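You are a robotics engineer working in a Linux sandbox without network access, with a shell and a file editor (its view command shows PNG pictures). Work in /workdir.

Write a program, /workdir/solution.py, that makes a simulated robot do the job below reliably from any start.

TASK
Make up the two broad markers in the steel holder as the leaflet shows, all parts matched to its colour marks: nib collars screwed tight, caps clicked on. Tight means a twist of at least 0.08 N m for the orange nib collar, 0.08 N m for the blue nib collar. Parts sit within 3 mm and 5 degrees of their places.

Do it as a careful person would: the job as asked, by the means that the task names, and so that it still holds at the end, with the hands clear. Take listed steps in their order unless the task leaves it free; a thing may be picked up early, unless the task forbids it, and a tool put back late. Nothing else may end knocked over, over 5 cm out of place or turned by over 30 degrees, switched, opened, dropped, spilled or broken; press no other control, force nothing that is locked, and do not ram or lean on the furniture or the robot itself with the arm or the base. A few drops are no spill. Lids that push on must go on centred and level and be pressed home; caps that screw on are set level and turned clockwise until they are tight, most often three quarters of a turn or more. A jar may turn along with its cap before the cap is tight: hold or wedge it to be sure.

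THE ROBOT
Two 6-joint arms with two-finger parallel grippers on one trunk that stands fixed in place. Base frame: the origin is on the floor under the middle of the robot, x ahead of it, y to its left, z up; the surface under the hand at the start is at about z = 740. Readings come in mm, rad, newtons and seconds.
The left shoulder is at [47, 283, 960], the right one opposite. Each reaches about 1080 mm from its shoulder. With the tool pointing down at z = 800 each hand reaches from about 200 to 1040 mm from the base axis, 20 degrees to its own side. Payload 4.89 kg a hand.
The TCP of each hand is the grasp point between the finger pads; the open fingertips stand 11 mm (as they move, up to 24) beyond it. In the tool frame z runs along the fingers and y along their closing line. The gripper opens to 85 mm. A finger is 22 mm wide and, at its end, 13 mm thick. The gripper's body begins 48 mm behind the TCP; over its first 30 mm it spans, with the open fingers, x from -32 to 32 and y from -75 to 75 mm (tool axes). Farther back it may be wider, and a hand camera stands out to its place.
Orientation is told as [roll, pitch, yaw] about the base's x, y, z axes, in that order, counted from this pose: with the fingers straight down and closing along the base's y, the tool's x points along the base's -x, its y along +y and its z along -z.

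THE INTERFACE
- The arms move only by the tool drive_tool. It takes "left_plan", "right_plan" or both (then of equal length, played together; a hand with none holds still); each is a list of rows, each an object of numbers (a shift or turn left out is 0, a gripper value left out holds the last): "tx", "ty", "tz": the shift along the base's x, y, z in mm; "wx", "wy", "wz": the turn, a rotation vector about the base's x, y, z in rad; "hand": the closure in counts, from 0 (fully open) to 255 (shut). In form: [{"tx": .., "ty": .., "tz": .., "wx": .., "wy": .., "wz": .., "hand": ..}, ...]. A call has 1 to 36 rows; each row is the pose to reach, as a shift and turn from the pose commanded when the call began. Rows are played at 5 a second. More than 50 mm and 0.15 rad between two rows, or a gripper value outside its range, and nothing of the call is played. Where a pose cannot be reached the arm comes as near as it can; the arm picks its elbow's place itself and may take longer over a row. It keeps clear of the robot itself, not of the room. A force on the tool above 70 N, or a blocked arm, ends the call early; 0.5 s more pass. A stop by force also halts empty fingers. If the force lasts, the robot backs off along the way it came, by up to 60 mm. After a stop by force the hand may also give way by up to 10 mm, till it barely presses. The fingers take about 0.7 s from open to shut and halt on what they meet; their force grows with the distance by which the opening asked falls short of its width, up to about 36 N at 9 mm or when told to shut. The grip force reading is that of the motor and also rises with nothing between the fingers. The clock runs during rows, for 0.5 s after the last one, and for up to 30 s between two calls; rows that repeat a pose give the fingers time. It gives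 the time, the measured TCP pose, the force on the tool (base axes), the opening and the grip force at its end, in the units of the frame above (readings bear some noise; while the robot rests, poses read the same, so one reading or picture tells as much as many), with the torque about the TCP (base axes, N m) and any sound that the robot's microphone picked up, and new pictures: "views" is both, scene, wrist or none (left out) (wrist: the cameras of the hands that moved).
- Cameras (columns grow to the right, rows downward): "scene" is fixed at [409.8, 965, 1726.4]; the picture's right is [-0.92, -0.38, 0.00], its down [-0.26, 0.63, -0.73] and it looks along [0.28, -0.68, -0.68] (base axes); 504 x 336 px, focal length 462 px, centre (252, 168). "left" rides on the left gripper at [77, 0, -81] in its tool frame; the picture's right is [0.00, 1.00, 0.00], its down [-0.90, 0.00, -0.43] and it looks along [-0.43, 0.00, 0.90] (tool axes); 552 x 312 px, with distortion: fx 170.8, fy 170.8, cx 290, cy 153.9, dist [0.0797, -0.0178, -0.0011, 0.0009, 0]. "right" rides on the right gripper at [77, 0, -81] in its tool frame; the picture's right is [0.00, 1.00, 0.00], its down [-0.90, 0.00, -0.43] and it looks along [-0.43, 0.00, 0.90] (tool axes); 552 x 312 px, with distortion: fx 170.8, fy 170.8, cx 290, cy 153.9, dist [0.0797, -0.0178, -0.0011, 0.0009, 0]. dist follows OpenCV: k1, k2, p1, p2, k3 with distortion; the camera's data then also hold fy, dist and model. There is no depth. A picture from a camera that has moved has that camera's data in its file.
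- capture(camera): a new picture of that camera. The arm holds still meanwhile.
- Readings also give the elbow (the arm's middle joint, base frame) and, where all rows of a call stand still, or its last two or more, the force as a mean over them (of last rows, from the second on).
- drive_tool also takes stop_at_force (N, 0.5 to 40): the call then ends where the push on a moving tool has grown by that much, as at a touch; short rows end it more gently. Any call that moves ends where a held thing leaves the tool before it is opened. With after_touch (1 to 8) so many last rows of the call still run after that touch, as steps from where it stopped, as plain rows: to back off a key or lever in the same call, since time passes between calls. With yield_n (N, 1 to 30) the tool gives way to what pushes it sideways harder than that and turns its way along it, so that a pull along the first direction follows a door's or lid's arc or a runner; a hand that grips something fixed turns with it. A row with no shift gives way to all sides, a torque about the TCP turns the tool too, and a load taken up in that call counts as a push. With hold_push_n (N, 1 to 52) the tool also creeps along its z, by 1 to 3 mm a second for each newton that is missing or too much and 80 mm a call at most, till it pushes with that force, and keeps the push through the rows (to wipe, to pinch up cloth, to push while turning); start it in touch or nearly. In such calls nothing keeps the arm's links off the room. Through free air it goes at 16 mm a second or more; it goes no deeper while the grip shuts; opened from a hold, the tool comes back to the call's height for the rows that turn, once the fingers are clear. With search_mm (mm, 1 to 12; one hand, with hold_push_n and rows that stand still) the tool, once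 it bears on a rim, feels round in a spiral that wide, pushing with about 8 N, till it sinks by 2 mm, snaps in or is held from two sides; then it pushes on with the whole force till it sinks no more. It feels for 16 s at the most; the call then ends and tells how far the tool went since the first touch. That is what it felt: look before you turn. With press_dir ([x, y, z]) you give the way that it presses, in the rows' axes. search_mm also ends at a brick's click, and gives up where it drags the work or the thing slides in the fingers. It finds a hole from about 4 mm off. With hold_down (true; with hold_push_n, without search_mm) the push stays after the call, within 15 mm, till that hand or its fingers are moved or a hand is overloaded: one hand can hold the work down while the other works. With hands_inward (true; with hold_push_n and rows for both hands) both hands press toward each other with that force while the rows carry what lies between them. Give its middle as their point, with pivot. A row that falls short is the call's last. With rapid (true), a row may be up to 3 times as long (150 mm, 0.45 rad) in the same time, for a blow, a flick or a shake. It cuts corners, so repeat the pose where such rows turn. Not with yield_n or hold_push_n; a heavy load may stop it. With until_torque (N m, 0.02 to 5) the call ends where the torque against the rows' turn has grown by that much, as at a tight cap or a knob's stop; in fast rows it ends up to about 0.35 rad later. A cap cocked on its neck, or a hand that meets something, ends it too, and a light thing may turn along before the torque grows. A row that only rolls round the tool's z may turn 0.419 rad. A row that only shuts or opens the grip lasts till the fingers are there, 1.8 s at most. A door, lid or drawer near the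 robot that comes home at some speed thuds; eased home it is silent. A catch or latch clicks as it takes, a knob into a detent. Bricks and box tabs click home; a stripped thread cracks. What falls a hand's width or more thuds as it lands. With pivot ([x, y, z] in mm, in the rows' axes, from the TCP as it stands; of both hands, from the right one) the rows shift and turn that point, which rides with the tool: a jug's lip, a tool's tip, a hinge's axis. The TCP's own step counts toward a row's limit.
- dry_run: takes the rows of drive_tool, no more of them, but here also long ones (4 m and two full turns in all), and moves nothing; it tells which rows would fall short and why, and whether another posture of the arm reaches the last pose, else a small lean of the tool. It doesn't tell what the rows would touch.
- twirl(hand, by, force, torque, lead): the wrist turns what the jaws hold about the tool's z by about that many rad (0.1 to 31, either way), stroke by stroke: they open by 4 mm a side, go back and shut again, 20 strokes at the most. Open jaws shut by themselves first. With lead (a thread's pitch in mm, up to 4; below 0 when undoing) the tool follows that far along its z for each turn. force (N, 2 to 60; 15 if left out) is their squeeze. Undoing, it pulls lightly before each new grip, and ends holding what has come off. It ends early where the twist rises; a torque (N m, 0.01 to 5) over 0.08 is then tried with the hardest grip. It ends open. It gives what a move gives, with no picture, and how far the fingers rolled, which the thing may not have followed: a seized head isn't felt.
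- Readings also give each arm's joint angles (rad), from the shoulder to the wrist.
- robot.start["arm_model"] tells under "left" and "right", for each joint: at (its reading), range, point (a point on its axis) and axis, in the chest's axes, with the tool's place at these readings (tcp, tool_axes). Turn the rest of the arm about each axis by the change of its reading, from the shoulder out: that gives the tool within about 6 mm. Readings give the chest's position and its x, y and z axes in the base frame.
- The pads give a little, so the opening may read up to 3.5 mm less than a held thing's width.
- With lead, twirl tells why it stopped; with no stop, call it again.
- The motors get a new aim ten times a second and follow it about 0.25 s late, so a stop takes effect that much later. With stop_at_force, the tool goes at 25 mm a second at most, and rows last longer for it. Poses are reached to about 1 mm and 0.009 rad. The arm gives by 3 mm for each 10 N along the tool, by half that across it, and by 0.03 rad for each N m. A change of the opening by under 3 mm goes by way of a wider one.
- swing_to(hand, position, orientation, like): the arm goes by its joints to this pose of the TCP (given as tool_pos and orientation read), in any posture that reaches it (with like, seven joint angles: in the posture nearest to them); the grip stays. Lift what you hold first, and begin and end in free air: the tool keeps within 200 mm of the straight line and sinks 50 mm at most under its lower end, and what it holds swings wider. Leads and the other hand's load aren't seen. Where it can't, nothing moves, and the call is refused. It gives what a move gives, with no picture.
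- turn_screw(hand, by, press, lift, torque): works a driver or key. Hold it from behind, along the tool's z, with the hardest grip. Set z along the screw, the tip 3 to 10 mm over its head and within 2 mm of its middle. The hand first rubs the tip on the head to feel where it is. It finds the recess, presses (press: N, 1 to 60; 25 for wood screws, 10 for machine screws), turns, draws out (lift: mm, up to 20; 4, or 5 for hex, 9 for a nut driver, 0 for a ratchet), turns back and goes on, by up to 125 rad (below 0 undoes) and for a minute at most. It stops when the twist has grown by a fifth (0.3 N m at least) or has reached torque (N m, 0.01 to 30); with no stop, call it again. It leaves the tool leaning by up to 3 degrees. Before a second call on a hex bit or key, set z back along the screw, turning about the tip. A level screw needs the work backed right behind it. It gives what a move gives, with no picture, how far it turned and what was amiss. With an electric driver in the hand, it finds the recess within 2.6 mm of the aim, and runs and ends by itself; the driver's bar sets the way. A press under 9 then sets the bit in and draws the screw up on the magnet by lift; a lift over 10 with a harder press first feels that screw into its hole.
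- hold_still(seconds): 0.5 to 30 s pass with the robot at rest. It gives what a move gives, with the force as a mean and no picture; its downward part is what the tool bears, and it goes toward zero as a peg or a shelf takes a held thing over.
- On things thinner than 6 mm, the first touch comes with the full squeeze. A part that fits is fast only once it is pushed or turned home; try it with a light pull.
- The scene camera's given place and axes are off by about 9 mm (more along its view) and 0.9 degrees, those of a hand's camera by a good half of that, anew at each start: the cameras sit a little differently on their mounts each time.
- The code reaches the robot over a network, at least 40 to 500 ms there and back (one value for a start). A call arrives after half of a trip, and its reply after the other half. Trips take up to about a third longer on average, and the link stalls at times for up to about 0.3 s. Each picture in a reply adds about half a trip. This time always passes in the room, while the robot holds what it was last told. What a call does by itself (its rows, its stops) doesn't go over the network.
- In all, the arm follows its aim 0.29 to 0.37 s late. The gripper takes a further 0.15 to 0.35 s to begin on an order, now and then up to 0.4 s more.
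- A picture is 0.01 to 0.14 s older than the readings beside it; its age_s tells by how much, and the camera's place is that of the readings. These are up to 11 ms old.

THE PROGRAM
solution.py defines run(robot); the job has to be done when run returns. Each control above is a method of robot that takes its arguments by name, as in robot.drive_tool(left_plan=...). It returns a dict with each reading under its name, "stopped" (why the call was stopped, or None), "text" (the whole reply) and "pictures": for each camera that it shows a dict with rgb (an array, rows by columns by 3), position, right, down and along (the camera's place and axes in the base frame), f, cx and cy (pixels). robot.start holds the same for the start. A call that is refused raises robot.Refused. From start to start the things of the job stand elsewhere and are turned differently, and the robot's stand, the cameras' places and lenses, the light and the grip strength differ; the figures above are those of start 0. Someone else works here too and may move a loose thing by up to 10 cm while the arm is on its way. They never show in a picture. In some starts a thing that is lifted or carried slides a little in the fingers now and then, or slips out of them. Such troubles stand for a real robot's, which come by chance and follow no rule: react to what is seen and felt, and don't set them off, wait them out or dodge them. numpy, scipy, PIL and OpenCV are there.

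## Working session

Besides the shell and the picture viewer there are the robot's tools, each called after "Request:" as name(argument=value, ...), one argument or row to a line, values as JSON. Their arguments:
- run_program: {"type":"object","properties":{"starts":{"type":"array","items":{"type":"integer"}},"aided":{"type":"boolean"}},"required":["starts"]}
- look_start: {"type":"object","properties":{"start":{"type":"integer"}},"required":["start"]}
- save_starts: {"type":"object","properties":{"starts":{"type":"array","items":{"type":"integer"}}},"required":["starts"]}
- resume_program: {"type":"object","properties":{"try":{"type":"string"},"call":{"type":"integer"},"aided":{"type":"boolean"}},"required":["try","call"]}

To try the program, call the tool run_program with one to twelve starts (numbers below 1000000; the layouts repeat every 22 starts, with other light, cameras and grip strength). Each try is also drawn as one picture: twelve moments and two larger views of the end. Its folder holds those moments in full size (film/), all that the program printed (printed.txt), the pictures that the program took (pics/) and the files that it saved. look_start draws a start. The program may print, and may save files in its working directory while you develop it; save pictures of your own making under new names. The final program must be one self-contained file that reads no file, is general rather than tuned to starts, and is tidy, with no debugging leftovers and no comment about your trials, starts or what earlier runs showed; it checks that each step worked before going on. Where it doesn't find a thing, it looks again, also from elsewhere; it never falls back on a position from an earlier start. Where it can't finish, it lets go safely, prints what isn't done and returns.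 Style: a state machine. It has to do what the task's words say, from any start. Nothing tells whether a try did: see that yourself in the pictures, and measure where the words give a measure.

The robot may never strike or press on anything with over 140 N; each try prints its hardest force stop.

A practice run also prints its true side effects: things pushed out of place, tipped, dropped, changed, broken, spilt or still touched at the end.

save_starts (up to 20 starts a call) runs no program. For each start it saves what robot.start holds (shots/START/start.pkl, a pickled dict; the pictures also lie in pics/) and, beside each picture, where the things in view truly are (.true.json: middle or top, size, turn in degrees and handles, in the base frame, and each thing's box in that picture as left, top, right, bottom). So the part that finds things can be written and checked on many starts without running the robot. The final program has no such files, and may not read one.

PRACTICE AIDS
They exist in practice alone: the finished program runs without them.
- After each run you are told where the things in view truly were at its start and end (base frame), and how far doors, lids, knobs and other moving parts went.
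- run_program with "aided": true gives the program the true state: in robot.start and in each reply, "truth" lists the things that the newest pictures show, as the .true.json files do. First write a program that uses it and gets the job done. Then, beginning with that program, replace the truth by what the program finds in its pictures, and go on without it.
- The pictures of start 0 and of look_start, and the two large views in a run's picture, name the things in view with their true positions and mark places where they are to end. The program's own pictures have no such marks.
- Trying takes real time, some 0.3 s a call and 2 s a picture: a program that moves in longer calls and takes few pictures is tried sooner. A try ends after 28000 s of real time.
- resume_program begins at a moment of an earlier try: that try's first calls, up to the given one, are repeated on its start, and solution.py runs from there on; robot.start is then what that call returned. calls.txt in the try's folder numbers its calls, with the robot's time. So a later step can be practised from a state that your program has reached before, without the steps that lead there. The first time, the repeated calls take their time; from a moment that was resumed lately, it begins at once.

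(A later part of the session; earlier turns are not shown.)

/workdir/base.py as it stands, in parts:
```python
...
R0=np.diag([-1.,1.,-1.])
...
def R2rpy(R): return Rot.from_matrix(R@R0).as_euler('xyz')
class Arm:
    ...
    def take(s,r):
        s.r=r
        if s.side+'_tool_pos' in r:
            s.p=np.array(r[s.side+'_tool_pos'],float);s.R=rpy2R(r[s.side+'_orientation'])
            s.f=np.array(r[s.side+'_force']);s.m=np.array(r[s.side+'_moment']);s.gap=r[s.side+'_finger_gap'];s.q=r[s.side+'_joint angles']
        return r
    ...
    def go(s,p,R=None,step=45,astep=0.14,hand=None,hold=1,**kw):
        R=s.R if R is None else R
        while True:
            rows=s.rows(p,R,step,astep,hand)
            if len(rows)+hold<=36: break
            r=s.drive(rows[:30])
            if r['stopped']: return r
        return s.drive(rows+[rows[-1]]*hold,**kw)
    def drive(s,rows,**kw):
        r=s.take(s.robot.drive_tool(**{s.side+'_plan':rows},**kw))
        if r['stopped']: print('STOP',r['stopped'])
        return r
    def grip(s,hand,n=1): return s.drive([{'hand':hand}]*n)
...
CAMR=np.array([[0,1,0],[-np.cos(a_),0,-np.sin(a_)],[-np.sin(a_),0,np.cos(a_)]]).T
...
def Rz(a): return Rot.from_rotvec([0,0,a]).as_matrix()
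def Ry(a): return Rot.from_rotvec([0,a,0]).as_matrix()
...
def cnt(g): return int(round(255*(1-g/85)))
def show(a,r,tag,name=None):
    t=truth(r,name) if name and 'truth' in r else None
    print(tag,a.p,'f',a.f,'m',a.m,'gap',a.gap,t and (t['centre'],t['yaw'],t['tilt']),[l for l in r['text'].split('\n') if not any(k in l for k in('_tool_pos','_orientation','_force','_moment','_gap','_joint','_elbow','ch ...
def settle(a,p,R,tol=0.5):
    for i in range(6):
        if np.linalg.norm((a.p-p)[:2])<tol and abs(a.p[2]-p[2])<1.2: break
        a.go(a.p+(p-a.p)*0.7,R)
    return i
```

View /workdir/tmp/a.png

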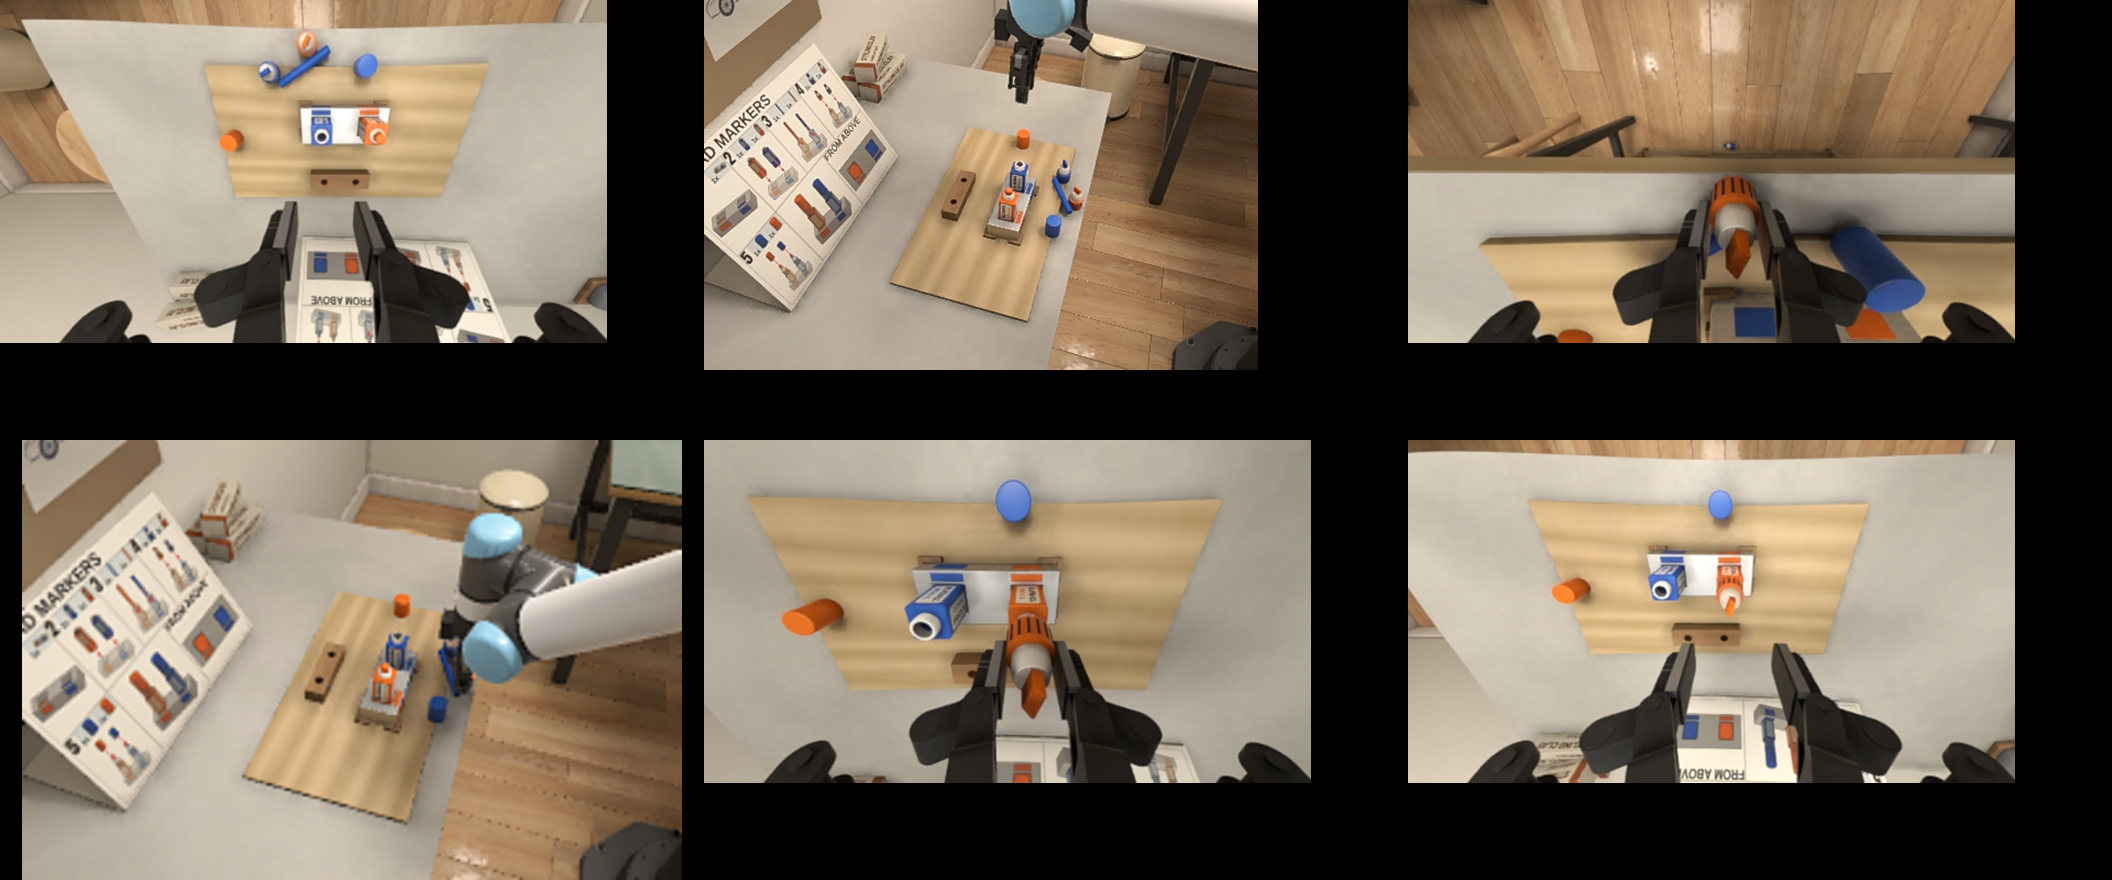

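```bash
cd /workdir
cat > e6.py <<'E'
def run(robot):
    L=Arm(robot,'left');R=Arm(robot,'right')
    T={t['name']:t for t in robot.start['truth']}
    R.go([560,-450,1050],R0)
    a=L
    def pick(name,up,yaw,op):
        t=T[name];c=np.array(t['centre']);c[2]=t['foot_top_z'][0]+up;c[0]-=.5
        Rr=Rz(yaw)@R0
        a.go([c[0],c[1],980],Rr,hand=cnt(op));a.go(c+[0,0,50],Rr);a.go(c+[0,0,15],Rr,step=20);a.go(c,Rr,step=8,hold=2);settle(a,c,Rr)
        r=a.grip(255);r=a.drive([{}]*2,views='wrist');show(a,r,'grip',name)
        up=a.p[2]-t['foot_top_z'][0]
        r=a.go([c[0],c[1],1000],Rr,step=30);
        return up
    def above(name,tgt):
        a.go([tgt[0],tgt[1],1000],R0);a.go(tgt+[0,0,16],R0);a.go(tgt+[0,0,4],R0,step=6);settle(a,tgt+[0,0,4],R0);r=a.drive([{}],views='wrist');show(a,r,'above',name)
    S={'orange':np.array([725.8,164.8,0]),'blue':np.array([725.8,84.8,0])}
    for col in S:
        name=col+' marker barrel';y=np.radians((T[name]['yaw']+45)%90-45)
        up=pick(name,70,y,60)
        tgt=S[col]+[0,0,784+up];above(name,tgt)
        r=a.go(tgt+[0,0,-35],R0,step=5,stop_at_force=6);show(a,r,'down',name)
        if a.p[2]>tgt[2]-10:
            r=a.drive([{}]*4,hold_push_n=12,search_mm=4);show(a,r,'search',name)
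        r=a.grip(cnt(48));r=a.go([a.p[0],a.p[1],950])
    for col in S:
        name=col+' ink cartridge'
        up=pick(name,96+15,0,35)
        tgt=S[col]+[0,0,846+up];above(name,tgt)
        r=a.go(tgt+[0,0,-100],R0,step=5,stop_at_force=4);show(a,r,'down',name)
        r=a.grip(cnt(35));r=a.go([a.p[0],a.p[1],950])
    for col in S:
        name=col+' nib collar'
        up=pick(name,28,0,50)
        tgt=S[col]+[0,0,856+up];above(name,tgt)
        r=a.go(tgt+[0,0,-30],R0,step=4,stop_at_force=4,views='wrist');show(a,r,'down',name);print('bottom at',a.p[2]-up)
        r=a.drive([{}]*3,hold_push_n=6,views='wrist');show(a,r,'push',name);print('bottom at',a.p[2]-up)
        for k in range(8):
            r=a.take(robot.twirl(hand='left',by=6.28,force=20,torque=0.15,lead=3));show(a,r,'twirl',name)
            if k>=5:break
        a.grip(255);r=a.drive([{}]*3,views='wrist');show(a,r,'hold',name)
        for k in range(6):
            r=a.drive([{'wz':-0.04}]*3);show(a,r,'turn %.3f %s'%(R2rpy(a.R)[2],r['left_moment']),name)
        r=a.grip(cnt(48));r=a.go([a.p[0],a.p[1],980]);r=a.go(a.p,R0,views='both');show(a,r,'done',name)
    for col in S:
        name=col+' broad marker cap'
        up=pick(name,36,0,50)
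        tgt=S[col]+[0,0,892+up];above(name,tgt)
        r=a.go(tgt+[0,0,-50],R0,step=4,stop_at_force=4,views='wrist');show(a,r,'down',name);print('bottom at',a.p[2]-up)
        for F in (5,10,15,20,25,30):
            r=a.drive([{}]*5,hold_push_n=F,views='wrist');show(a,r,'push%d'%F,name);print('bottom at',a.p[2]-up)
        for k in range(4):
            r=a.drive([{'tz':2}]*3);show(a,r,'pull',name)
            if a.f[2]<-4:break
        r=a.grip(cnt(48));r=a.go([a.p[0],a.p[1],1000],views='both');show(a,r,'done',name)
E
cat base.py e6.py > solution.py
```

```text
(no output)
```

Request:
run_program(
  starts=[5],
  aided=true,
)

```text
start 5: the program ran to its end; ended at 545 s after 223 calls; force stops 0; side effects: none; picture: runs/010_start5/film.png
truly, at the start (base frame, mm): orange marker barrel middle [673.0, 272.0, 793.0], turned -39.0 degrees; orange ink cartridge middle [841.0, 93.0, 798.0], turned -90.0 degrees; blue marker barrel middle [749.0, 386.0, 785.0], turned 56.0 degrees; blue ink cartridge middle [841.0, 157.0, 798.0], turned -90.0 degrees; orange nib collar middle [608.0, 63.0, 767.0], turned -34.0 degrees; orange broad marker cap middle [756.0, -78.0, 766.0], turned -34.0 degrees; blue nib collar middle [647.0, 4.0, 775.0], turned -61.0 degrees; blue broad marker cap middle [637.0, 153.0, 766.0], turned 107.0 degrees; steel marker holder middle [726.0, 125.0, 766.0], turned -90.0 degrees; marker project board middle [766.0, 125.0, 757.0], turned -90.0 degrees
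truly, at the end (base frame, mm): orange marker barrel middle [727.0, 164.0, 801.0], turned -1.0 degrees; blue marker barrel middle [727.0, 84.0, 801.0], turned 89.0 degrees; orange nib collar middle [727.0, 164.0, 863.0], turned -35.0 degrees; orange broad marker cap middle [727.0, 164.0, 879.0], turned -34.0 degrees; blue nib collar middle [727.0, 84.0, 863.0], turned -61.0 degrees; blue broad marker cap middle [727.0, 84.0, 879.0], turned 107.0 degrees; steel marker holder middle [727.0, 125.0, 766.0], turned -91.0 degrees; marker project board middle [767.0, 125.0, 757.0], turned -90.0 degrees
.5] m [0.05 0.11 0.04] gap 30.1 ([728.0, 164.0, 879.0], -34.0, 1) []
pull [727.6 163.7 895.8] f [-3.   0.8 21.5] m [0.09 0.14 0.06] gap 30.1 ([728.0, 164.0, 879.0], -34.0, 1) []
pull [727.5 163.6 895.8] f [-2.   1.5 18. ] m [0.08 0.04 0.05] gap 30.1 ([728.0, 164.0, 879.0], -34.0, 1) []
pull [728.  163.7 895.9] f [-2.6  0.7 16.3] m [0.05 0.11 0.06] gap 30.1 ([729.0, 164.0, 879.0], -34.0, 1) []
done [726.9 162.6 991.4] f [-0.2  0.2  0.6] m [-0.05  0.01  0.01] gap 48.0 ([727.0, 164.0, 879.0], -34.0, 0) []
grip [637.1 152.7 784.1] f [-1.   0.  -0.7] m [0.01 0.01 0.03] gap 29.7 ([637.0, 153.0, 767.0], 107.0, 0) []
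above [725.9  84.5 931.3] f [ 0.6  0.  -0.6] m [0.01 0.   0.01] gap 29.7 ([726.0, 84.0, 914.0], 107.0, 0) []
STOP stopped in row 11 (left hand): the force on the tool changed by as much as was asked; the commanded pose now lies on the row's line, as far along as the tool got
down [725.7  85.  897.7] f [-1.7 -0.1  1.1] m [0.04 0.02 0.02] gap 29.7 ([726.0, 85.0, 880.0], 107.0, 1) ["stopped in row 11 (left hand): the force on the tool changed by as much as was asked; the commanded pose now lies on the row's line, as far along as the tool got"]
bottom at 861.6
push5 [726.5  85.2 897.7] f [0.1 0.3 5.4] m [0.05 0.07 0.04] gap 29.7 ([727.0, 85.0, 880.0], 107.0, 1) []
bottom at 861.6
push10 [726.7  85.  897.2] f [-0.6 -0.6  8.9] m [0.02 0.04 0.01] gap 29.7 ([727.0, 85.0, 880.0], 107.0, 1) []
bottom at 861.1
push15 [726.2  84.8 896.4] f [-3.5  0.8 14.4] m [0.12 0.25 0.02] gap 29.7 ([727.0, 85.0, 879.0], 107.0, 1) ['heard: snap']
bottom at 860.3
push20 [726.2  84.6 896.4] f [-6.1  1.  20. ] m [0.13 0.29 0.04] gap 29.7 ([727.0, 84.0, 879.0], 107.0, 1) []
bottom at 860.3
push25 [726.4  84.9 896.3] f [-4.3  0.8 23.4] m [0.06 0.27 0.07] gap 29.7 ([727.0, 85.0, 879.0], 107.0, 0) []
bottom at 860.1999999999999
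push30 [726.6  84.4 896.2] f [-5.8  1.7 29.1] m [0.15 0.23 0.06] gap 29.7 ([727.0, 84.0, 879.0], 107.0, 0) []
bottom at 860.1
pull [726.5  84.7 896.2] f [-4.7 -0.7 26.2] m [0.07 0.22 0.04] gap 29.7 ([727.0, 84.0, 879.0], 107.0, 0) []
pull [726.8  84.2 896.3] f [-6.  -0.2 24.1] m [0.16 0.36 0.09] gap 29.7 ([727.0, 84.0, 879.0], 107.0, 0) []
pull [727.   84.7 896.4] f [-4.4 -0.8 19.4] m [0.03 0.32 0.03] gap 29.7 ([728.0, 85.0, 879.0], 107.0, 1) []
pull [726.9  84.4 896.4] f [-2.8  0.2 16.4] m [0.05 0.23 0.04] gap 29.7 ([728.0, 84.0, 879.0], 107.0, 0) []
done [727.7  83.8 990.9] f [-1.5  0.4 -0.1] m [-0.01  0.01  0.  ] gap 48.4 ([727.0, 84.0, 879.0], 107.0, 0) []
```

```bash
cd /workdir; grep -v ^STOP runs/010_start5/printed.txt | cut -c1-330 | sed 's/; the commanded pose.*//'
```

```text
grip [673.1 271.4 818. ] f [-0.1 -0.7  0.1] m [0.   0.01 0.01] gap 32.0 ([673.0, 272.0, 793.0], -39.0, 0) []
above [725.6 164.7 857.4] f [ 0.3  0.8 -1.2] m [-0.01  0.02 -0.01] gap 32.0 ([725.0, 165.0, 832.0], 0.0, 0) []
down [725.4 165.2 826.1] f [ 0.6 -1.5  2. ] m [-0.02  0.01  0.  ] gap 32.0 ([725.0, 165.0, 801.0], 0.0, 0) ["stopped in row 9 (left hand): the force on the tool changed by as much as was asked
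grip [748.9 386.5 810.4] f [-0.9  0.4  0.5] m [0.02 0.02 0.02] gap 32.0 ([749.0, 386.0, 785.0], 56.0, 0) []
above [725.6  84.8 858.4] f [0.3 0.1 0. ] m [0.03 0.02 0.04] gap 32.0 ([726.0, 84.0, 833.0], 90.0, 0) []
down [725.8  83.9 826.4] f [-2.1  1.3 -0.4] m [-0.01  0.04  0.01] gap 32.0 ([727.0, 84.0, 801.0], 90.0, 0) ["stopped in row 9 (left hand): the force on the tool changed by as much as was asked
grip [840.1  92.9 861.3] f [0.8 0.3 0.7] m [-0.03 -0.01  0.  ] gap 12.7 ([841.0, 93.0, 798.0], -90.0, 0) []
above [726.  165.2 961.9] f [ 0.9 -0.1 -1.1] m [ 0.04  0.   -0.03] gap 12.7 ([727.0, 165.0, 899.0], -90.0, 0) []
down [725.9 164.9 871.4] f [ 0.3 -1.1  0.7] m [ 0.   -0.03 -0.03] gap 12.7 ([727.0, 164.0, 808.0], -90.0, 1) ["stopped in row 20 (left hand): the force on the tool changed by as much as was asked
grip [840.6 156.9 860.6] f [0.6 0.3 0.1] m [ 0.03 -0.01 -0.02] gap 12.6 ([841.0, 157.0, 798.0], -90.0, 0) []
above [725.8  84.7 959.5] f [-0.6  0.9 -0.2] m [-0.01  0.02 -0.01] gap 12.6 ([726.0, 84.0, 897.0], -90.0, 1) []
down [726.5  85.1 870.6] f [ 0.  -1.6  2.1] m [-0.03 -0.05  0.01] gap 12.6 ([727.0, 85.0, 808.0], -91.0, 0) ["stopped in row 21 (left hand): the force on the tool changed by as much as was asked
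grip [607.5  63.2 767.3] f [0.5 0.8 0.7] m [0.02 0.01 0.01] gap 30.1 ([608.0, 63.0, 767.0], -34.0, 0) []
above [725.8 164.4 887.3] f [-1.  -0.8 -0.7] m [0.   0.02 0.01] gap 30.1 ([726.0, 164.0, 887.0], -34.0, 1) []
down [726.8 165.4 873.3] f [-0.1  0.4  1.5] m [-0.02 -0.01  0.02] gap 30.1 ([727.0, 165.0, 873.0], -34.0, 0) ["stopped in row 6 (left hand): the force on the tool changed by as much as was asked
bottom at 846.0
push [726.7 164.6 873.1] f [-0.7  0.   7.3] m [-0.03  0.07 -0.01] gap 30.1 ([727.0, 165.0, 873.0], -34.0, 0) []
bottom at 845.8000000000001
twirl [726.2 164.7 867.8] f [ 0.9  0.9 -0.1] m [0.02 0.   0.06] gap 44.9 ([726.0, 165.0, 866.0], -33.0, 0) ['fingers rolled: 6.283', 'strokes: 4']
twirl [726.  165.2 866.3] f [-0.6  0.1  0.6] m [ 0.04 -0.03 -0.02] gap 44.9 ([726.0, 165.0, 863.0], -31.0, 0) ['fingers rolled: 6.283', 'strokes: 4']
twirl [725.8 165.2 866.4] f [ 0.4  0.  -0.3] m [-0.03  0.    0.02] gap 44.9 ([726.0, 165.0, 863.0], -33.0, 0) ['fingers rolled: 0.017', 'strokes: 2', 'stopped: the twist at the wrist rose to the torque asked for']
twirl [725.8 165.  866.6] f [0.1 0.8 0. ] m [ 0.   -0.01  0.02] gap 44.4 ([726.0, 165.0, 863.0], -33.0, 0) ['fingers rolled: 0.0', 'strokes: 2', 'stopped: the twist at the wrist rose to the torque asked for']
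twirl [725.9 165.  866.7] f [-0.3  0.3  0.9] m [-0.02  0.   -0.01] gap 43.6 ([727.0, 165.0, 863.0], -33.0, 0) ['fingers rolled: 0.017', 'strokes: 2', 'stopped: the twist at the wrist rose to the torque asked for']
twirl [725.8 165.2 866.8] f [-0.4  0.3  0.2] m [-0.02  0.   -0.01] gap 44.9 ([727.0, 165.0, 863.0], -33.0, 0) ['fingers rolled: 0.0', 'strokes: 2', 'stopped: the twist at the wrist rose to the torque asked for']
hold [725.8 165.2 866.8] f [-0.3 -0.2  0. ] m [ 0.01 -0.02 -0.02] gap 30.0 ([727.0, 165.0, 863.0], -33.0, 0) []
turn -0.639 [0.01, -0.01, -0.02] [725.8 165.2 866.8] f [-0.4 -0.1 -0.3] m [ 0.01 -0.01 -0.02] gap 30.0 ([727.0, 165.0, 863.0], -35.0, 0) []
turn -0.666 [0.03, 0.03, 0.28] [725.8 165.3 866.8] f [-0.1  0.1 -0.1] m [0.03 0.03 0.28] gap 30.0 ([727.0, 165.0, 863.0], -37.0, 0) []
turn -0.701 [-0.08, 0.1, 0.42] [726.7 165.2 866.8] f [-2.3 -2.1 -0.1] m [-0.08  0.1   0.42] gap 30.0 ([727.0, 165.0, 863.0], -37.0, 0) []
turn -0.743 [-0.02, -0.07, 0.41] [726.8 165.  866.8] f [-0.2 -1.1  2.1] m [-0.02 -0.07  0.41] gap 29.7 ([727.0, 165.0, 863.0], -37.0, 0) []
turn -0.785 [0.06, -0.08, 0.42] [726.2 165.1 866.7] f [1.4 0.4 3. ] m [ 0.06 -0.08  0.42] gap 29.7 ([726.0, 165.0, 863.0], -37.0, 0) []
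turn -0.826 [0.01, 0.02, 0.38] [726.2 165.1 866.7] f [ 0.9 -0.2  3. ] m [0.01 0.02 0.38] gap 29.7 ([727.0, 165.0, 863.0], -37.0, 0) []
done [725.5 165.8 981.5] f [ 0.8 -0.2  0.6] m [-0.03 -0.02  0.  ] gap 48.8 ([727.0, 165.0, 863.0], -36.0, 0) []
grip [646.7   4.3 776.2] f [-0.4  1.1  1. ] m [-0.01 -0.02  0.  ] gap 30.2 ([647.0, 4.0, 775.0], -61.0, 0) []
above [725.9  84.7 888. ] f [-0.3  0.3 -0.1] m [ 0.01 -0.01  0.  ] gap 30.2 ([727.0, 85.0, 887.0], -61.0, 1) []
down [726.2  84.9 869.3] f [-0.8  0.6  0.8] m [ 0.06  0.04 -0.01] gap 30.2 ([726.0, 85.0, 868.0], -60.0, 0) ["stopped in row 7 (left hand): the force on the tool changed by as much as was asked
bottom at 841.0999999999999
push [726.1  84.8 869.2] f [-1.9  0.2  9. ] m [0.12 0.12 0.01] gap 30.2 ([726.0, 85.0, 868.0], -60.0, 0) []
bottom at 841.0
twirl [725.5  84.2 867.2] f [-0.2  0.1  0.5] m [-0.01  0.01  0.05] gap 45.0 ([726.0, 85.0, 866.0], -60.0, 0) ['fingers rolled: 6.283', 'strokes: 4']
twirl [724.2  85.  866. ] f [-0.1 -0.1 -0.3] m [ 0.02 -0.01 -0.02] gap 45.0 ([726.0, 85.0, 863.0], -58.0, 0) ['fingers rolled: 6.283', 'strokes: 4']
twirl [724.1  85.1 866.2] f [ 0.7 -0.6  0.6] m [-0.01  0.01  0.03] gap 45.0 ([726.0, 85.0, 863.0], -59.0, 0) ['fingers rolled: 0.0', 'strokes: 2', 'stopped: the twist at the wrist rose to the torque asked for']
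twirl [724.1  85.4 866.4] f [-0.3 -0.1  0.4] m [-0.02  0.   -0.02] gap 45.0 ([726.0, 85.0, 863.0], -59.0, 0) ['fingers rolled: 0.0', 'strokes: 2', 'stopped: the twist at the wrist rose to the torque asked for']
twirl [724.1  85.5 866.6] f [ 0.7  0.1 -0.7] m [-0.03  0.01 -0.02] gap 45.0 ([726.0, 85.0, 863.0], -59.0, 0) ['fingers rolled: 0.017', 'strokes: 2', 'stopped: the twist at the wrist rose to the torque asked for']
twirl [724.2  85.8 866.9] f [ 0.4  0.6 -0.7] m [-0.01  0.   -0.01] gap 45.0 ([726.0, 85.0, 863.0], -59.0, 0) ['fingers rolled: 0.017', 'strokes: 2', 'stopped: the twist at the wrist rose to the torque asked for']
hold [724.2  85.8 867. ] f [-0.8 -0.5  0.2] m [-0.03 -0.02 -0.01] gap 29.4 ([726.0, 85.0, 863.0], -59.0, 0) []
turn -0.661 [0.1, -0.01, 0.01] [724.5  85.1 867. ] f [0.6 1.3 0.4] m [ 0.1  -0.01  0.01] gap 29.4 ([726.0, 84.0, 863.0], -61.0, 0) []
turn -0.695 [0.0, 0.01, 0.25] [724.3  85.6 867. ] f [ 0.5  0.3 -0.2] m [0.   0.01 0.25] gap 29.4 ([726.0, 85.0, 863.0], -63.0, 0) []
turn -0.726 [-0.03, -0.02, 0.42] [724.3  85.7 867. ] f [-0.3  1.3 -0.2] m [-0.03 -0.02  0.42] gap 29.4 ([726.0, 85.0, 863.0], -63.0, 0) []
turn -0.768 [0.08, -0.05, 0.37] [723.7  85.9 867. ] f [2.3 2.1 0.3] m [ 0.08 -0.05  0.37] gap 29.4 ([725.0, 84.0, 863.0], -63.0, 0) []
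turn -0.808 [-0.01, 0.02, 0.45] [723.8  86.  867.1] f [0.8 1.  0.3] m [-0.01  0.02  0.45] gap 29.4 ([726.0, 84.0, 863.0], -63.0, 0) []
turn -0.843 [-0.03, 0.01, 0.54] [724.1  86.  867.1] f [-0.6  1.   0.7] m [-0.03  0.01  0.54] gap 29.4 ([726.0, 84.0, 863.0], -63.0, 0) []
done [723.8  85.2 980.3] f [-0.2  0.  -0.2] m [ 0.   -0.02 -0.01] gap 48.3 ([726.0, 85.0, 863.0], -62.0, 0) []
grip [755.4 -77.7 783.6] f [-0.7  0.4 -0.5] m [ 0.   -0.03 -0.03] gap 30.1 ([756.0, -78.0, 767.0], -34.0, 0) []
above [725.4 164.6 932.3] f [ 0.1  0.4 -0.1] m [ 0.02 -0.02 -0.01] gap 30.1 ([726.0, 165.0, 915.0], -34.0, 0) []
down [727.  164.4 897.4] f [0.3 0.3 1. ] m [ 0.01  0.01 -0.03] gap 30.1 ([728.0, 165.0, 880.0], -34.0, 0) ["stopped in row 11 (left hand): the force on the tool changed by as much as was asked
bottom at 861.8
push5 [727.  164.2 897.2] f [-0.5  0.9  4. ] m [0.02 0.02 0.  ] gap 30.1 ([728.0, 164.0, 880.0], -34.0, 0) []
bottom at 861.6
push10 [726.7 164.6 896.1] f [-1.8  0.8  8.1] m [0.05 0.22 0.  ] gap 30.1 ([727.0, 165.0, 879.0], -34.0, 0) ['heard: snap']
bottom at 860.5
push15 [726.6 164.5 896. ] f [-3.2  0.3 14. ] m [0.02 0.2  0.04] gap 30.1 ([727.0, 164.0, 879.0], -34.0, 0) []
bottom at 860.4
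push20 [727.  164.3 896. ] f [-3.9  1.5 20.7] m [0.08 0.29 0.07] gap 30.1 ([728.0, 164.0, 879.0], -34.0, 0) []
bottom at 860.4
push25 [727.5 163.9 895.9] f [-4.6  1.3 24.6] m [0.09 0.28 0.07] gap 30.1 ([728.0, 164.0, 879.0], -34.0, 0) []
bottom at 860.3
push30 [727.7 163.6 895.8] f [-4.2  1.6 30.1] m [0.11 0.25 0.06] gap 30.1 ([729.0, 164.0, 879.0], -34.0, 0) []
bottom at 860.1999999999999
pull [727.4 163.9 895.8] f [-3.4  0.1 25.5] m [0.05 0.11 0.04] gap 30.1 ([728.0, 164.0, 879.0], -34.0, 1) []
pull [727.6 163.7 895.8] f [-3.   0.8 21.5] m [0.09 0.14 0.06] gap 30.1 ([728.0, 164.0, 879.0], -34.0, 1) []
pull [727.5 163.6 895.8] f [-2.   1.5 18. ] m [0.08 0.04 0.05] gap 30.1 ([728.0, 164.0, 879.0], -34.0, 1) []
pull [728.  163.7 895.9] f [-2.6  0.7 16.3] m [0.05 0.11 0.06] gap 30.1 ([729.0, 164.0, 879.0], -34.0, 1) []
done [726.9 162.6 991.4] f [-0.2  0.2  0.6] m [-0.05  0.01  0.01] gap 48.0 ([727.0, 164.0, 879.0], -34.0, 0) []
grip [637.1 152.7 784.1] f [-1.   0.  -0.7] m [0.01 0.01 0.03] gap 29.7 ([637.0, 153.0, 767.0], 107.0, 0) []
above [725.9  84.5 931.3] f [ 0.6  0.  -0.6] m [0.01 0.   0.01] gap 29.7 ([726.0, 84.0, 914.0], 107.0, 0) []
down [725.7  85.  897.7] f [-1.7 -0.1  1.1] m [0.04 0.02 0.02] gap 29.7 ([726.0, 85.0, 880.0], 107.0, 1) ["stopped in row 11 (left hand): the force on the tool changed by as much as was asked
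bottom at 861.6
push5 [726.5  85.2 897.7] f [0.1 0.3 5.4] m [0.05 0.07 0.04] gap 29.7 ([727.0, 85.0, 880.0], 107.0, 1) []
bottom at 861.6
push10 [726.7  85.  897.2] f [-0.6 -0.6  8.9] m [0.02 0.04 0.01] gap 29.7 ([727.0, 85.0, 880.0], 107.0, 1) []
bottom at 861.1
push15 [726.2  84.8 896.4] f [-3.5  0.8 14.4] m [0.12 0.25 0.02] gap 29.7 ([727.0, 85.0, 879.0], 107.0, 1) ['heard: snap']
bottom at 860.3
push20 [726.2  84.6 896.4] f [-6.1  1.  20. ] m [0.13 0.29 0.04] gap 29.7 ([727.0, 84.0, 879.0], 107.0, 1) []
bottom at 860.3
push25 [726.4  84.9 896.3] f [-4.3  0.8 23.4] m [0.06 0.27 0.07] gap 29.7 ([727.0, 85.0, 879.0], 107.0, 0) []
bottom at 860.1999999999999
push30 [726.6  84.4 896.2] f [-5.8  1.7 29.1] m [0.15 0.23 0.06] gap 29.7 ([727.0, 84.0, 879.0], 107.0, 0) []
bottom at 860.1
pull [726.5  84.7 896.2] f [-4.7 -0.7 26.2] m [0.07 0.22 0.04] gap 29.7 ([727.0, 84.0, 879.0], 107.0, 0) []
pull [726.8  84.2 896.3] f [-6.  -0.2 24.1] m [0.16 0.36 0.09] gap 29.7 ([727.0, 84.0, 879.0], 107.0, 0) []
pull [727.   84.7 896.4] f [-4.4 -0.8 19.4] m [0.03 0.32 0.03] gap 29.7 ([728.0, 85.0, 879.0], 107.0, 1) []
pull [726.9  84.4 896.4] f [-2.8  0.2 16.4] m [0.05 0.23 0.04] gap 29.7 ([728.0, 84.0, 879.0], 107.0, 0) []
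done [727.7  83.8 990.9] f [-1.5  0.4 -0.1] m [-0.01  0.01  0.  ] gap 48.4 ([727.0, 84.0, 879.0], 107.0, 0) []
```

```bash
cd /workdir
cat > e5.py <<'E'
def run(robot):
    a=Arm(robot,'left')
    cp=a.p.copy();cR=R0.copy()
    def mv(p,R,step=45,hold=1,tag=''):
        nonlocal cp,cR
        a.p,a.R=cp,cR
        rows=a.rows(p,R,step);r=a.drive(rows+[rows[-1]]*hold,views='wrist');cp,cR=np.array(p,float),R
        pic=r['pictures']['left'];Rc=np.c_[pic['right'],pic['down'],pic['along']]@CAMR.T
        print(tag,cp,'err',a.p-cp,Rot.from_matrix(a.R@cR.T).as_rotvec()*1000,'cam',pic['position']-Rc@[77,0,-81.5]-cp,Rot.from_matrix(Rc@cR.T).as_rotvec()*1000)
    P=np.array([726,165,1000.])
    mv(P,R0,tag='far')
    for d in ([0,0,-80],[0,0,-120],[0,0,-130],[0,0,-140]): mv(P+d,R0,step=10,tag='down')
    Q=P+[0,0,-140]
    for d in (.3,.6,.9,1.2,1.5,1.8,1.5,1.2,.9,.6,.3,0,-.3): mv(Q+[d,0,0],R0,tag='x')
    for d in (.4,.8,1.2,1.6,1.2,.8,.4,0,-.4): mv(Q+[0,d,0],R0,tag='y')
    for st in (45,20,10):
        mv(P,R0,step=st,tag='up');mv(Q,R0,step=st,tag='down')
E
cat base.py e5.py > solution.py
```

```text
(no output)
```

Request:
run_program(
  starts=[5],
  aided=true,
)

```text
start 5: the program ran to its end; ended at 52 s after 33 calls; force stops 0; side effects: none; picture: runs/011_start5/film.png
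truly, at the start (base frame, mm): orange marker barrel middle [673.0, 272.0, 793.0], turned -39.0 degrees; orange ink cartridge middle [841.0, 93.0, 798.0], turned -90.0 degrees; blue marker barrel middle [749.0, 386.0, 785.0], turned 56.0 degrees; blue ink cartridge middle [841.0, 157.0, 798.0], turned -90.0 degrees; orange nib collar middle [608.0, 63.0, 767.0], turned -34.0 degrees; orange broad marker cap middle [756.0, -78.0, 766.0], turned -34.0 degrees; blue nib collar middle [647.0, 4.0, 775.0], turned -61.0 degrees; blue broad marker cap middle [637.0, 153.0, 766.0], turned 107.0 degrees; steel marker holder middle [726.0, 125.0, 766.0], turned -90.0 degrees; marker project board middle [766.0, 125.0, 757.0], turned -90.0 degrees
truly, at the end (base frame, mm): orange marker barrel middle [673.0, 272.0, 793.0], turned -39.0 degrees; orange ink cartridge middle [841.0, 93.0, 798.0], turned -90.0 degrees; blue marker barrel middle [749.0, 386.0, 785.0], turned 56.0 degrees; blue ink cartridge middle [841.0, 157.0, 798.0], turned -90.0 degrees; orange nib collar middle [608.0, 63.0, 767.0], turned -34.0 degrees; orange broad marker cap middle [756.0, -78.0, 766.0], turned -34.0 degrees; blue nib collar middle [647.0, 4.0, 775.0], turned -61.0 degrees; blue broad marker cap middle [637.0, 153.0, 766.0], turned 107.0 degrees; steel marker holder middle [726.0, 125.0, 766.0], turned -90.0 degrees; marker project board middle [766.0, 125.0, 757.0], turned -90.0 degrees; broad marker leaflet middle [1122.0, 247.0, 873.0], turned -92.0 degrees
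0.4  0.1] [0. 0. 0.] cam [ 0.23 -0.03  0.42] [-0.69 -0.32 -2.31]
x [727.2 165.  860. ] err [ 0.1 -0.4  0.1] [0. 0. 0.] cam [-0.07 -0.03  0.42] [-0.69 -0.32 -2.31]
x [727.5 165.  860. ] err [ 0.2 -0.1 -1. ] [0. 0. 0.] cam [ 0.44  0.04 -0.36] [-1.01 -0.45 -2.23]
x [727.8 165.  860. ] err [-0.2 -0.2 -0.9] [0. 0. 0.] cam [ 0.05 -0.06 -0.26] [-0.99 -0.54 -2.33]
x [727.5 165.  860. ] err [ 0.1 -0.2 -0.9] [0. 0. 0.] cam [ 0.35 -0.06 -0.36] [-0.99 -0.54 -2.33]
x [727.2 165.  860. ] err [ 0.4 -0.2 -0.9] [0. 0. 0.] cam [ 0.64 -0.06 -0.36] [-0.99 -0.45 -2.33]
x [726.9 165.  860. ] err [ 0.  -0.6 -0.7] [0. 0. 0.] cam [-0.17 -0.39 -0.38] [-1.04 -0.32 -2.61]
x [726.6 165.  860. ] err [ 0.   0.5 -0.7] [0. 0. 0.] cam [ 0.06  0.71 -0.16] [-1.25 -0.63 -2.44]
x [726.3 165.  860. ] err [ 0.3  0.4 -0.8] [0. 0. 0.] cam [ 0.35  0.72 -0.26] [-1.18 -0.54 -2.47]
x [726. 165. 860.] err [ 0.6  0.4 -0.7] [0. 0. 0.] cam [ 0.65  0.72 -0.26] [-1.18 -0.54 -2.47]
x [725.7 165.  860. ] err [-0.3 -0.2 -0.9] [0. 0. 0.] cam [-0.15  0.32 -0.35] [-1.05 -0.68 -2.54]
y [726.  165.4 860. ] err [ 0.6  0.  -0.7] [0. 0. 0.] cam [ 0.43  0.26 -0.28] [-0.59 -0.32 -2.5 ]
y [726.  165.8 860. ] err [ 0.3 -0.3  0.2] [0. 0. 0.] cam [ 0.45 -0.25  0.94] [-0.9  -0.54 -2.3 ]
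y [726.  166.2 860. ] err [1.4 0.6 0.3] [0. 0. 0.] cam [1.21 0.73 0.82] [-1.04 -0.14 -2.45]
y [726.  166.6 860. ] err [1.4 0.2 0.3] [0. 0. 0.] cam [1.21 0.32 0.92] [-1.02 -0.14 -2.49]
y [726.  166.2 860. ] err [ 0.   0.  -0.7] [0. 0. 0.] cam [ 0.15  0.34 -0.06] [-0.92 -0.54 -2.47]
y [726.  165.8 860. ] err [ 0.   0.4 -0.7] [0. 0. 0.] cam [ 0.14  0.85 -0.06] [-0.88 -0.45 -2.4 ]
y [726.  165.4 860. ] err [ 0.4 -0.1 -0.9] [0. 0. 0.] cam [ 0.54  0.27 -0.16] [-0.94 -0.45 -1.95]
y [726. 165. 860.] err [ 0.5  0.3 -0.8] [0. 0. 0.] cam [ 0.55  0.67 -0.06] [-0.99 -0.54 -1.9 ]
y [726.  164.6 860. ] err [-0.1 -0.3 -0.6] [0. 0. 0.] cam [-0.08 -0.04 -0.28] [-0.57 -0.23 -2.59]
up [ 726.  165. 1000.] err [-2.   1.6 -0.8] [0. 0. 0.] cam [-2.03  1.86 -0.34] [-0.8  -0.86 -2.23]
down [726. 165. 860.] err [-2.4  1.3 -2. ] [0. 0. 0.] cam [-2.36  1.54 -1.35] [-0.99 -0.59 -2.38]
up [ 726.  165. 1000.] err [-1.3 -1.5 -0.1] [0. 0. 0.] cam [-1.17 -1.48  0.22] [-1.   -0.32 -2.54]
down [726. 165. 860.] err [ 0.7  0.7 -1.8] [0. 0. 0.] cam [ 0.65  1.08 -1.36] [-0.54 -0.54 -2.28]
up [ 726.  165. 1000.] err [-0.6  0.9 -1.4] [0. 0. 0.] cam [-0.76  1.34 -0.96] [-0.92 -0.45 -2.42]
down [726. 165. 860.] err [-1.2 -0.3 -0.3] [0. 0. 0.] cam [-1.15  0.17 -0.06] [-0.78 -0.54 -2.17]
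```

```bash
cd /workdir; cat runs/011_start5/printed.txt
```

```text
far [ 726.  165. 1000.] err [ 3.1 -4.5 -2.9] [ 0.  2. -2.] cam [ 3.04 -4.43 -2.35] [-0.03  0.75 -2.9 ]
down [726. 165. 920.] err [ 0.1 -1.5 -0.5] [0. 0. 0.] cam [-0.07 -1.25  0.02] [-0.83 -0.32 -2.4 ]
down [726. 165. 880.] err [ 0.  -0.5  0.3] [0. 0. 0.] cam [-0.1  -0.38  0.7 ] [-1.07 -0.01 -2.49]
down [726. 165. 870.] err [ 1.  -0.5  1.1] [0. 0. 0.] cam [ 0.96 -0.25  1.66] [-0.9  -0.77 -2.3 ]
down [726. 165. 860.] err [2.  0.2 0. ] [0. 0. 0.] cam [1.9  0.23 0.4 ] [-0.9  -0.01 -2.52]
x [726.3 165.  860. ] err [ 0.9 -0.5  0.1] [0. 0. 0.] cam [ 0.74 -0.04  0.43] [-0.73 -0.41 -2.33]
x [726.6 165.  860. ] err [ 0.7 -0.4  0.1] [0. 0. 0.] cam [ 0.53 -0.03  0.42] [-0.69 -0.32 -2.31]
x [726.9 165.  860. ] err [ 0.4 -0.4  0.1] [0. 0. 0.] cam [ 0.23 -0.03  0.42] [-0.69 -0.32 -2.31]
x [727.2 165.  860. ] err [ 0.1 -0.4  0.1] [0. 0. 0.] cam [-0.07 -0.03  0.42] [-0.69 -0.32 -2.31]
x [727.5 165.  860. ] err [ 0.2 -0.1 -1. ] [0. 0. 0.] cam [ 0.44  0.04 -0.36] [-1.01 -0.45 -2.23]
x [727.8 165.  860. ] err [-0.2 -0.2 -0.9] [0. 0. 0.] cam [ 0.05 -0.06 -0.26] [-0.99 -0.54 -2.33]
x [727.5 165.  860. ] err [ 0.1 -0.2 -0.9] [0. 0. 0.] cam [ 0.35 -0.06 -0.36] [-0.99 -0.54 -2.33]
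x [727.2 165.  860. ] err [ 0.4 -0.2 -0.9] [0. 0. 0.] cam [ 0.64 -0.06 -0.36] [-0.99 -0.45 -2.33]
x [726.9 165.  860. ] err [ 0.  -0.6 -0.7] [0. 0. 0.] cam [-0.17 -0.39 -0.38] [-1.04 -0.32 -2.61]
x [726.6 165.  860. ] err [ 0.   0.5 -0.7] [0. 0. 0.] cam [ 0.06  0.71 -0.16] [-1.25 -0.63 -2.44]
x [726.3 165.  860. ] err [ 0.3  0.4 -0.8] [0. 0. 0.] cam [ 0.35  0.72 -0.26] [-1.18 -0.54 -2.47]
x [726. 165. 860.] err [ 0.6  0.4 -0.7] [0. 0. 0.] cam [ 0.65  0.72 -0.26] [-1.18 -0.54 -2.47]
x [725.7 165.  860. ] err [-0.3 -0.2 -0.9] [0. 0. 0.] cam [-0.15  0.32 -0.35] [-1.05 -0.68 -2.54]
y [726.  165.4 860. ] err [ 0.6  0.  -0.7] [0. 0. 0.] cam [ 0.43  0.26 -0.28] [-0.59 -0.32 -2.5 ]
y [726.  165.8 860. ] err [ 0.3 -0.3  0.2] [0. 0. 0.] cam [ 0.45 -0.25  0.94] [-0.9  -0.54 -2.3 ]
y [726.  166.2 860. ] err [1.4 0.6 0.3] [0. 0. 0.] cam [1.21 0.73 0.82] [-1.04 -0.14 -2.45]
y [726.  166.6 860. ] err [1.4 0.2 0.3] [0. 0. 0.] cam [1.21 0.32 0.92] [-1.02 -0.14 -2.49]
y [726.  166.2 860. ] err [ 0.   0.  -0.7] [0. 0. 0.] cam [ 0.15  0.34 -0.06] [-0.92 -0.54 -2.47]
y [726.  165.8 860. ] err [ 0.   0.4 -0.7] [0. 0. 0.] cam [ 0.14  0.85 -0.06] [-0.88 -0.45 -2.4 ]
y [726.  165.4 860. ] err [ 0.4 -0.1 -0.9] [0. 0. 0.] cam [ 0.54  0.27 -0.16] [-0.94 -0.45 -1.95]
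y [726. 165. 860.] err [ 0.5  0.3 -0.8] [0. 0. 0.] cam [ 0.55  0.67 -0.06] [-0.99 -0.54 -1.9 ]
y [726.  164.6 860. ] err [-0.1 -0.3 -0.6] [0. 0. 0.] cam [-0.08 -0.04 -0.28] [-0.57 -0.23 -2.59]
up [ 726.  165. 1000.] err [-2.   1.6 -0.8] [0. 0. 0.] cam [-2.03  1.86 -0.34] [-0.8  -0.86 -2.23]
down [726. 165. 860.] err [-2.4  1.3 -2. ] [0. 0. 0.] cam [-2.36  1.54 -1.35] [-0.99 -0.59 -2.38]
up [ 726.  165. 1000.] err [-1.3 -1.5 -0.1] [0. 0. 0.] cam [-1.17 -1.48  0.22] [-1.   -0.32 -2.54]
down [726. 165. 860.] err [ 0.7  0.7 -1.8] [0. 0. 0.] cam [ 0.65  1.08 -1.36] [-0.54 -0.54 -2.28]
up [ 726.  165. 1000.] err [-0.6  0.9 -1.4] [0. 0. 0.] cam [-0.76  1.34 -0.96] [-0.92 -0.45 -2.42]
down [726. 165. 860.] err [-1.2 -0.3 -0.3] [0. 0. 0.] cam [-1.15  0.17 -0.06] [-0.78 -0.54 -2.17]
```

```bash
cd /workdir
cat > e7.py <<'E'
def run(robot):
    A={'left':Arm(robot,'left'),'right':Arm(robot,'right')}
    T={t['name']:t for t in robot.start['truth']}
    h=np.array(T['steel marker holder']['centre'])+[0,0,18]
    out=[]
    for x,y in ((700,230),(850,200)):
        rows={s:A[s].rows([x,y*sg,1000],R0) for s,sg in (('left',1),('right',-1))}
        n=max(map(len,rows.values()))+2
        r=robot.drive_tool(**{s+'_plan':v+[v[-1]]*(n-len(v)) for s,v in rows.items()},views='wrist')
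        for s in A: A[s].take(r);out.append(dict(side=s,p=A[s].p,R=A[s].R,pic=r['pictures'][s],q=A[s].q,gap=A[s].gap))
        T.update({t['name']:t for t in r['truth']})
    for side,sg in (('left',1),('right',-1)):
        a=A[side];o=A['right' if sg>0 else 'left']
        o.go([600,-sg*450,1000],R0)
        for yaw,pitch,d,off in [(1.5*sg,-0.4,120,0),(0,-0.5,120,0),(0,0,115,40),(-1.4*sg,0,115,30),(-2.5*sg,0,115,30)]:
            Rr=Rz(yaw)@Ry(pitch)@R0
            p=h+Rz(yaw)@np.array([off,0,0])+[0,0,d]
            r=a.go(p,Rr,hold=2,views='wrist')
            out.append(dict(side=side,p=a.p,R=a.R,pic=r['pictures'][side],q=a.q,gap=a.gap))
        a.go(a.p+[0,0,50],Rz(-sg)@R0)
    pickle.dump((T,out),open('cal.pkl','wb'))
E
cat base.py e7.py > solution.py
```

```text
(no output)
```

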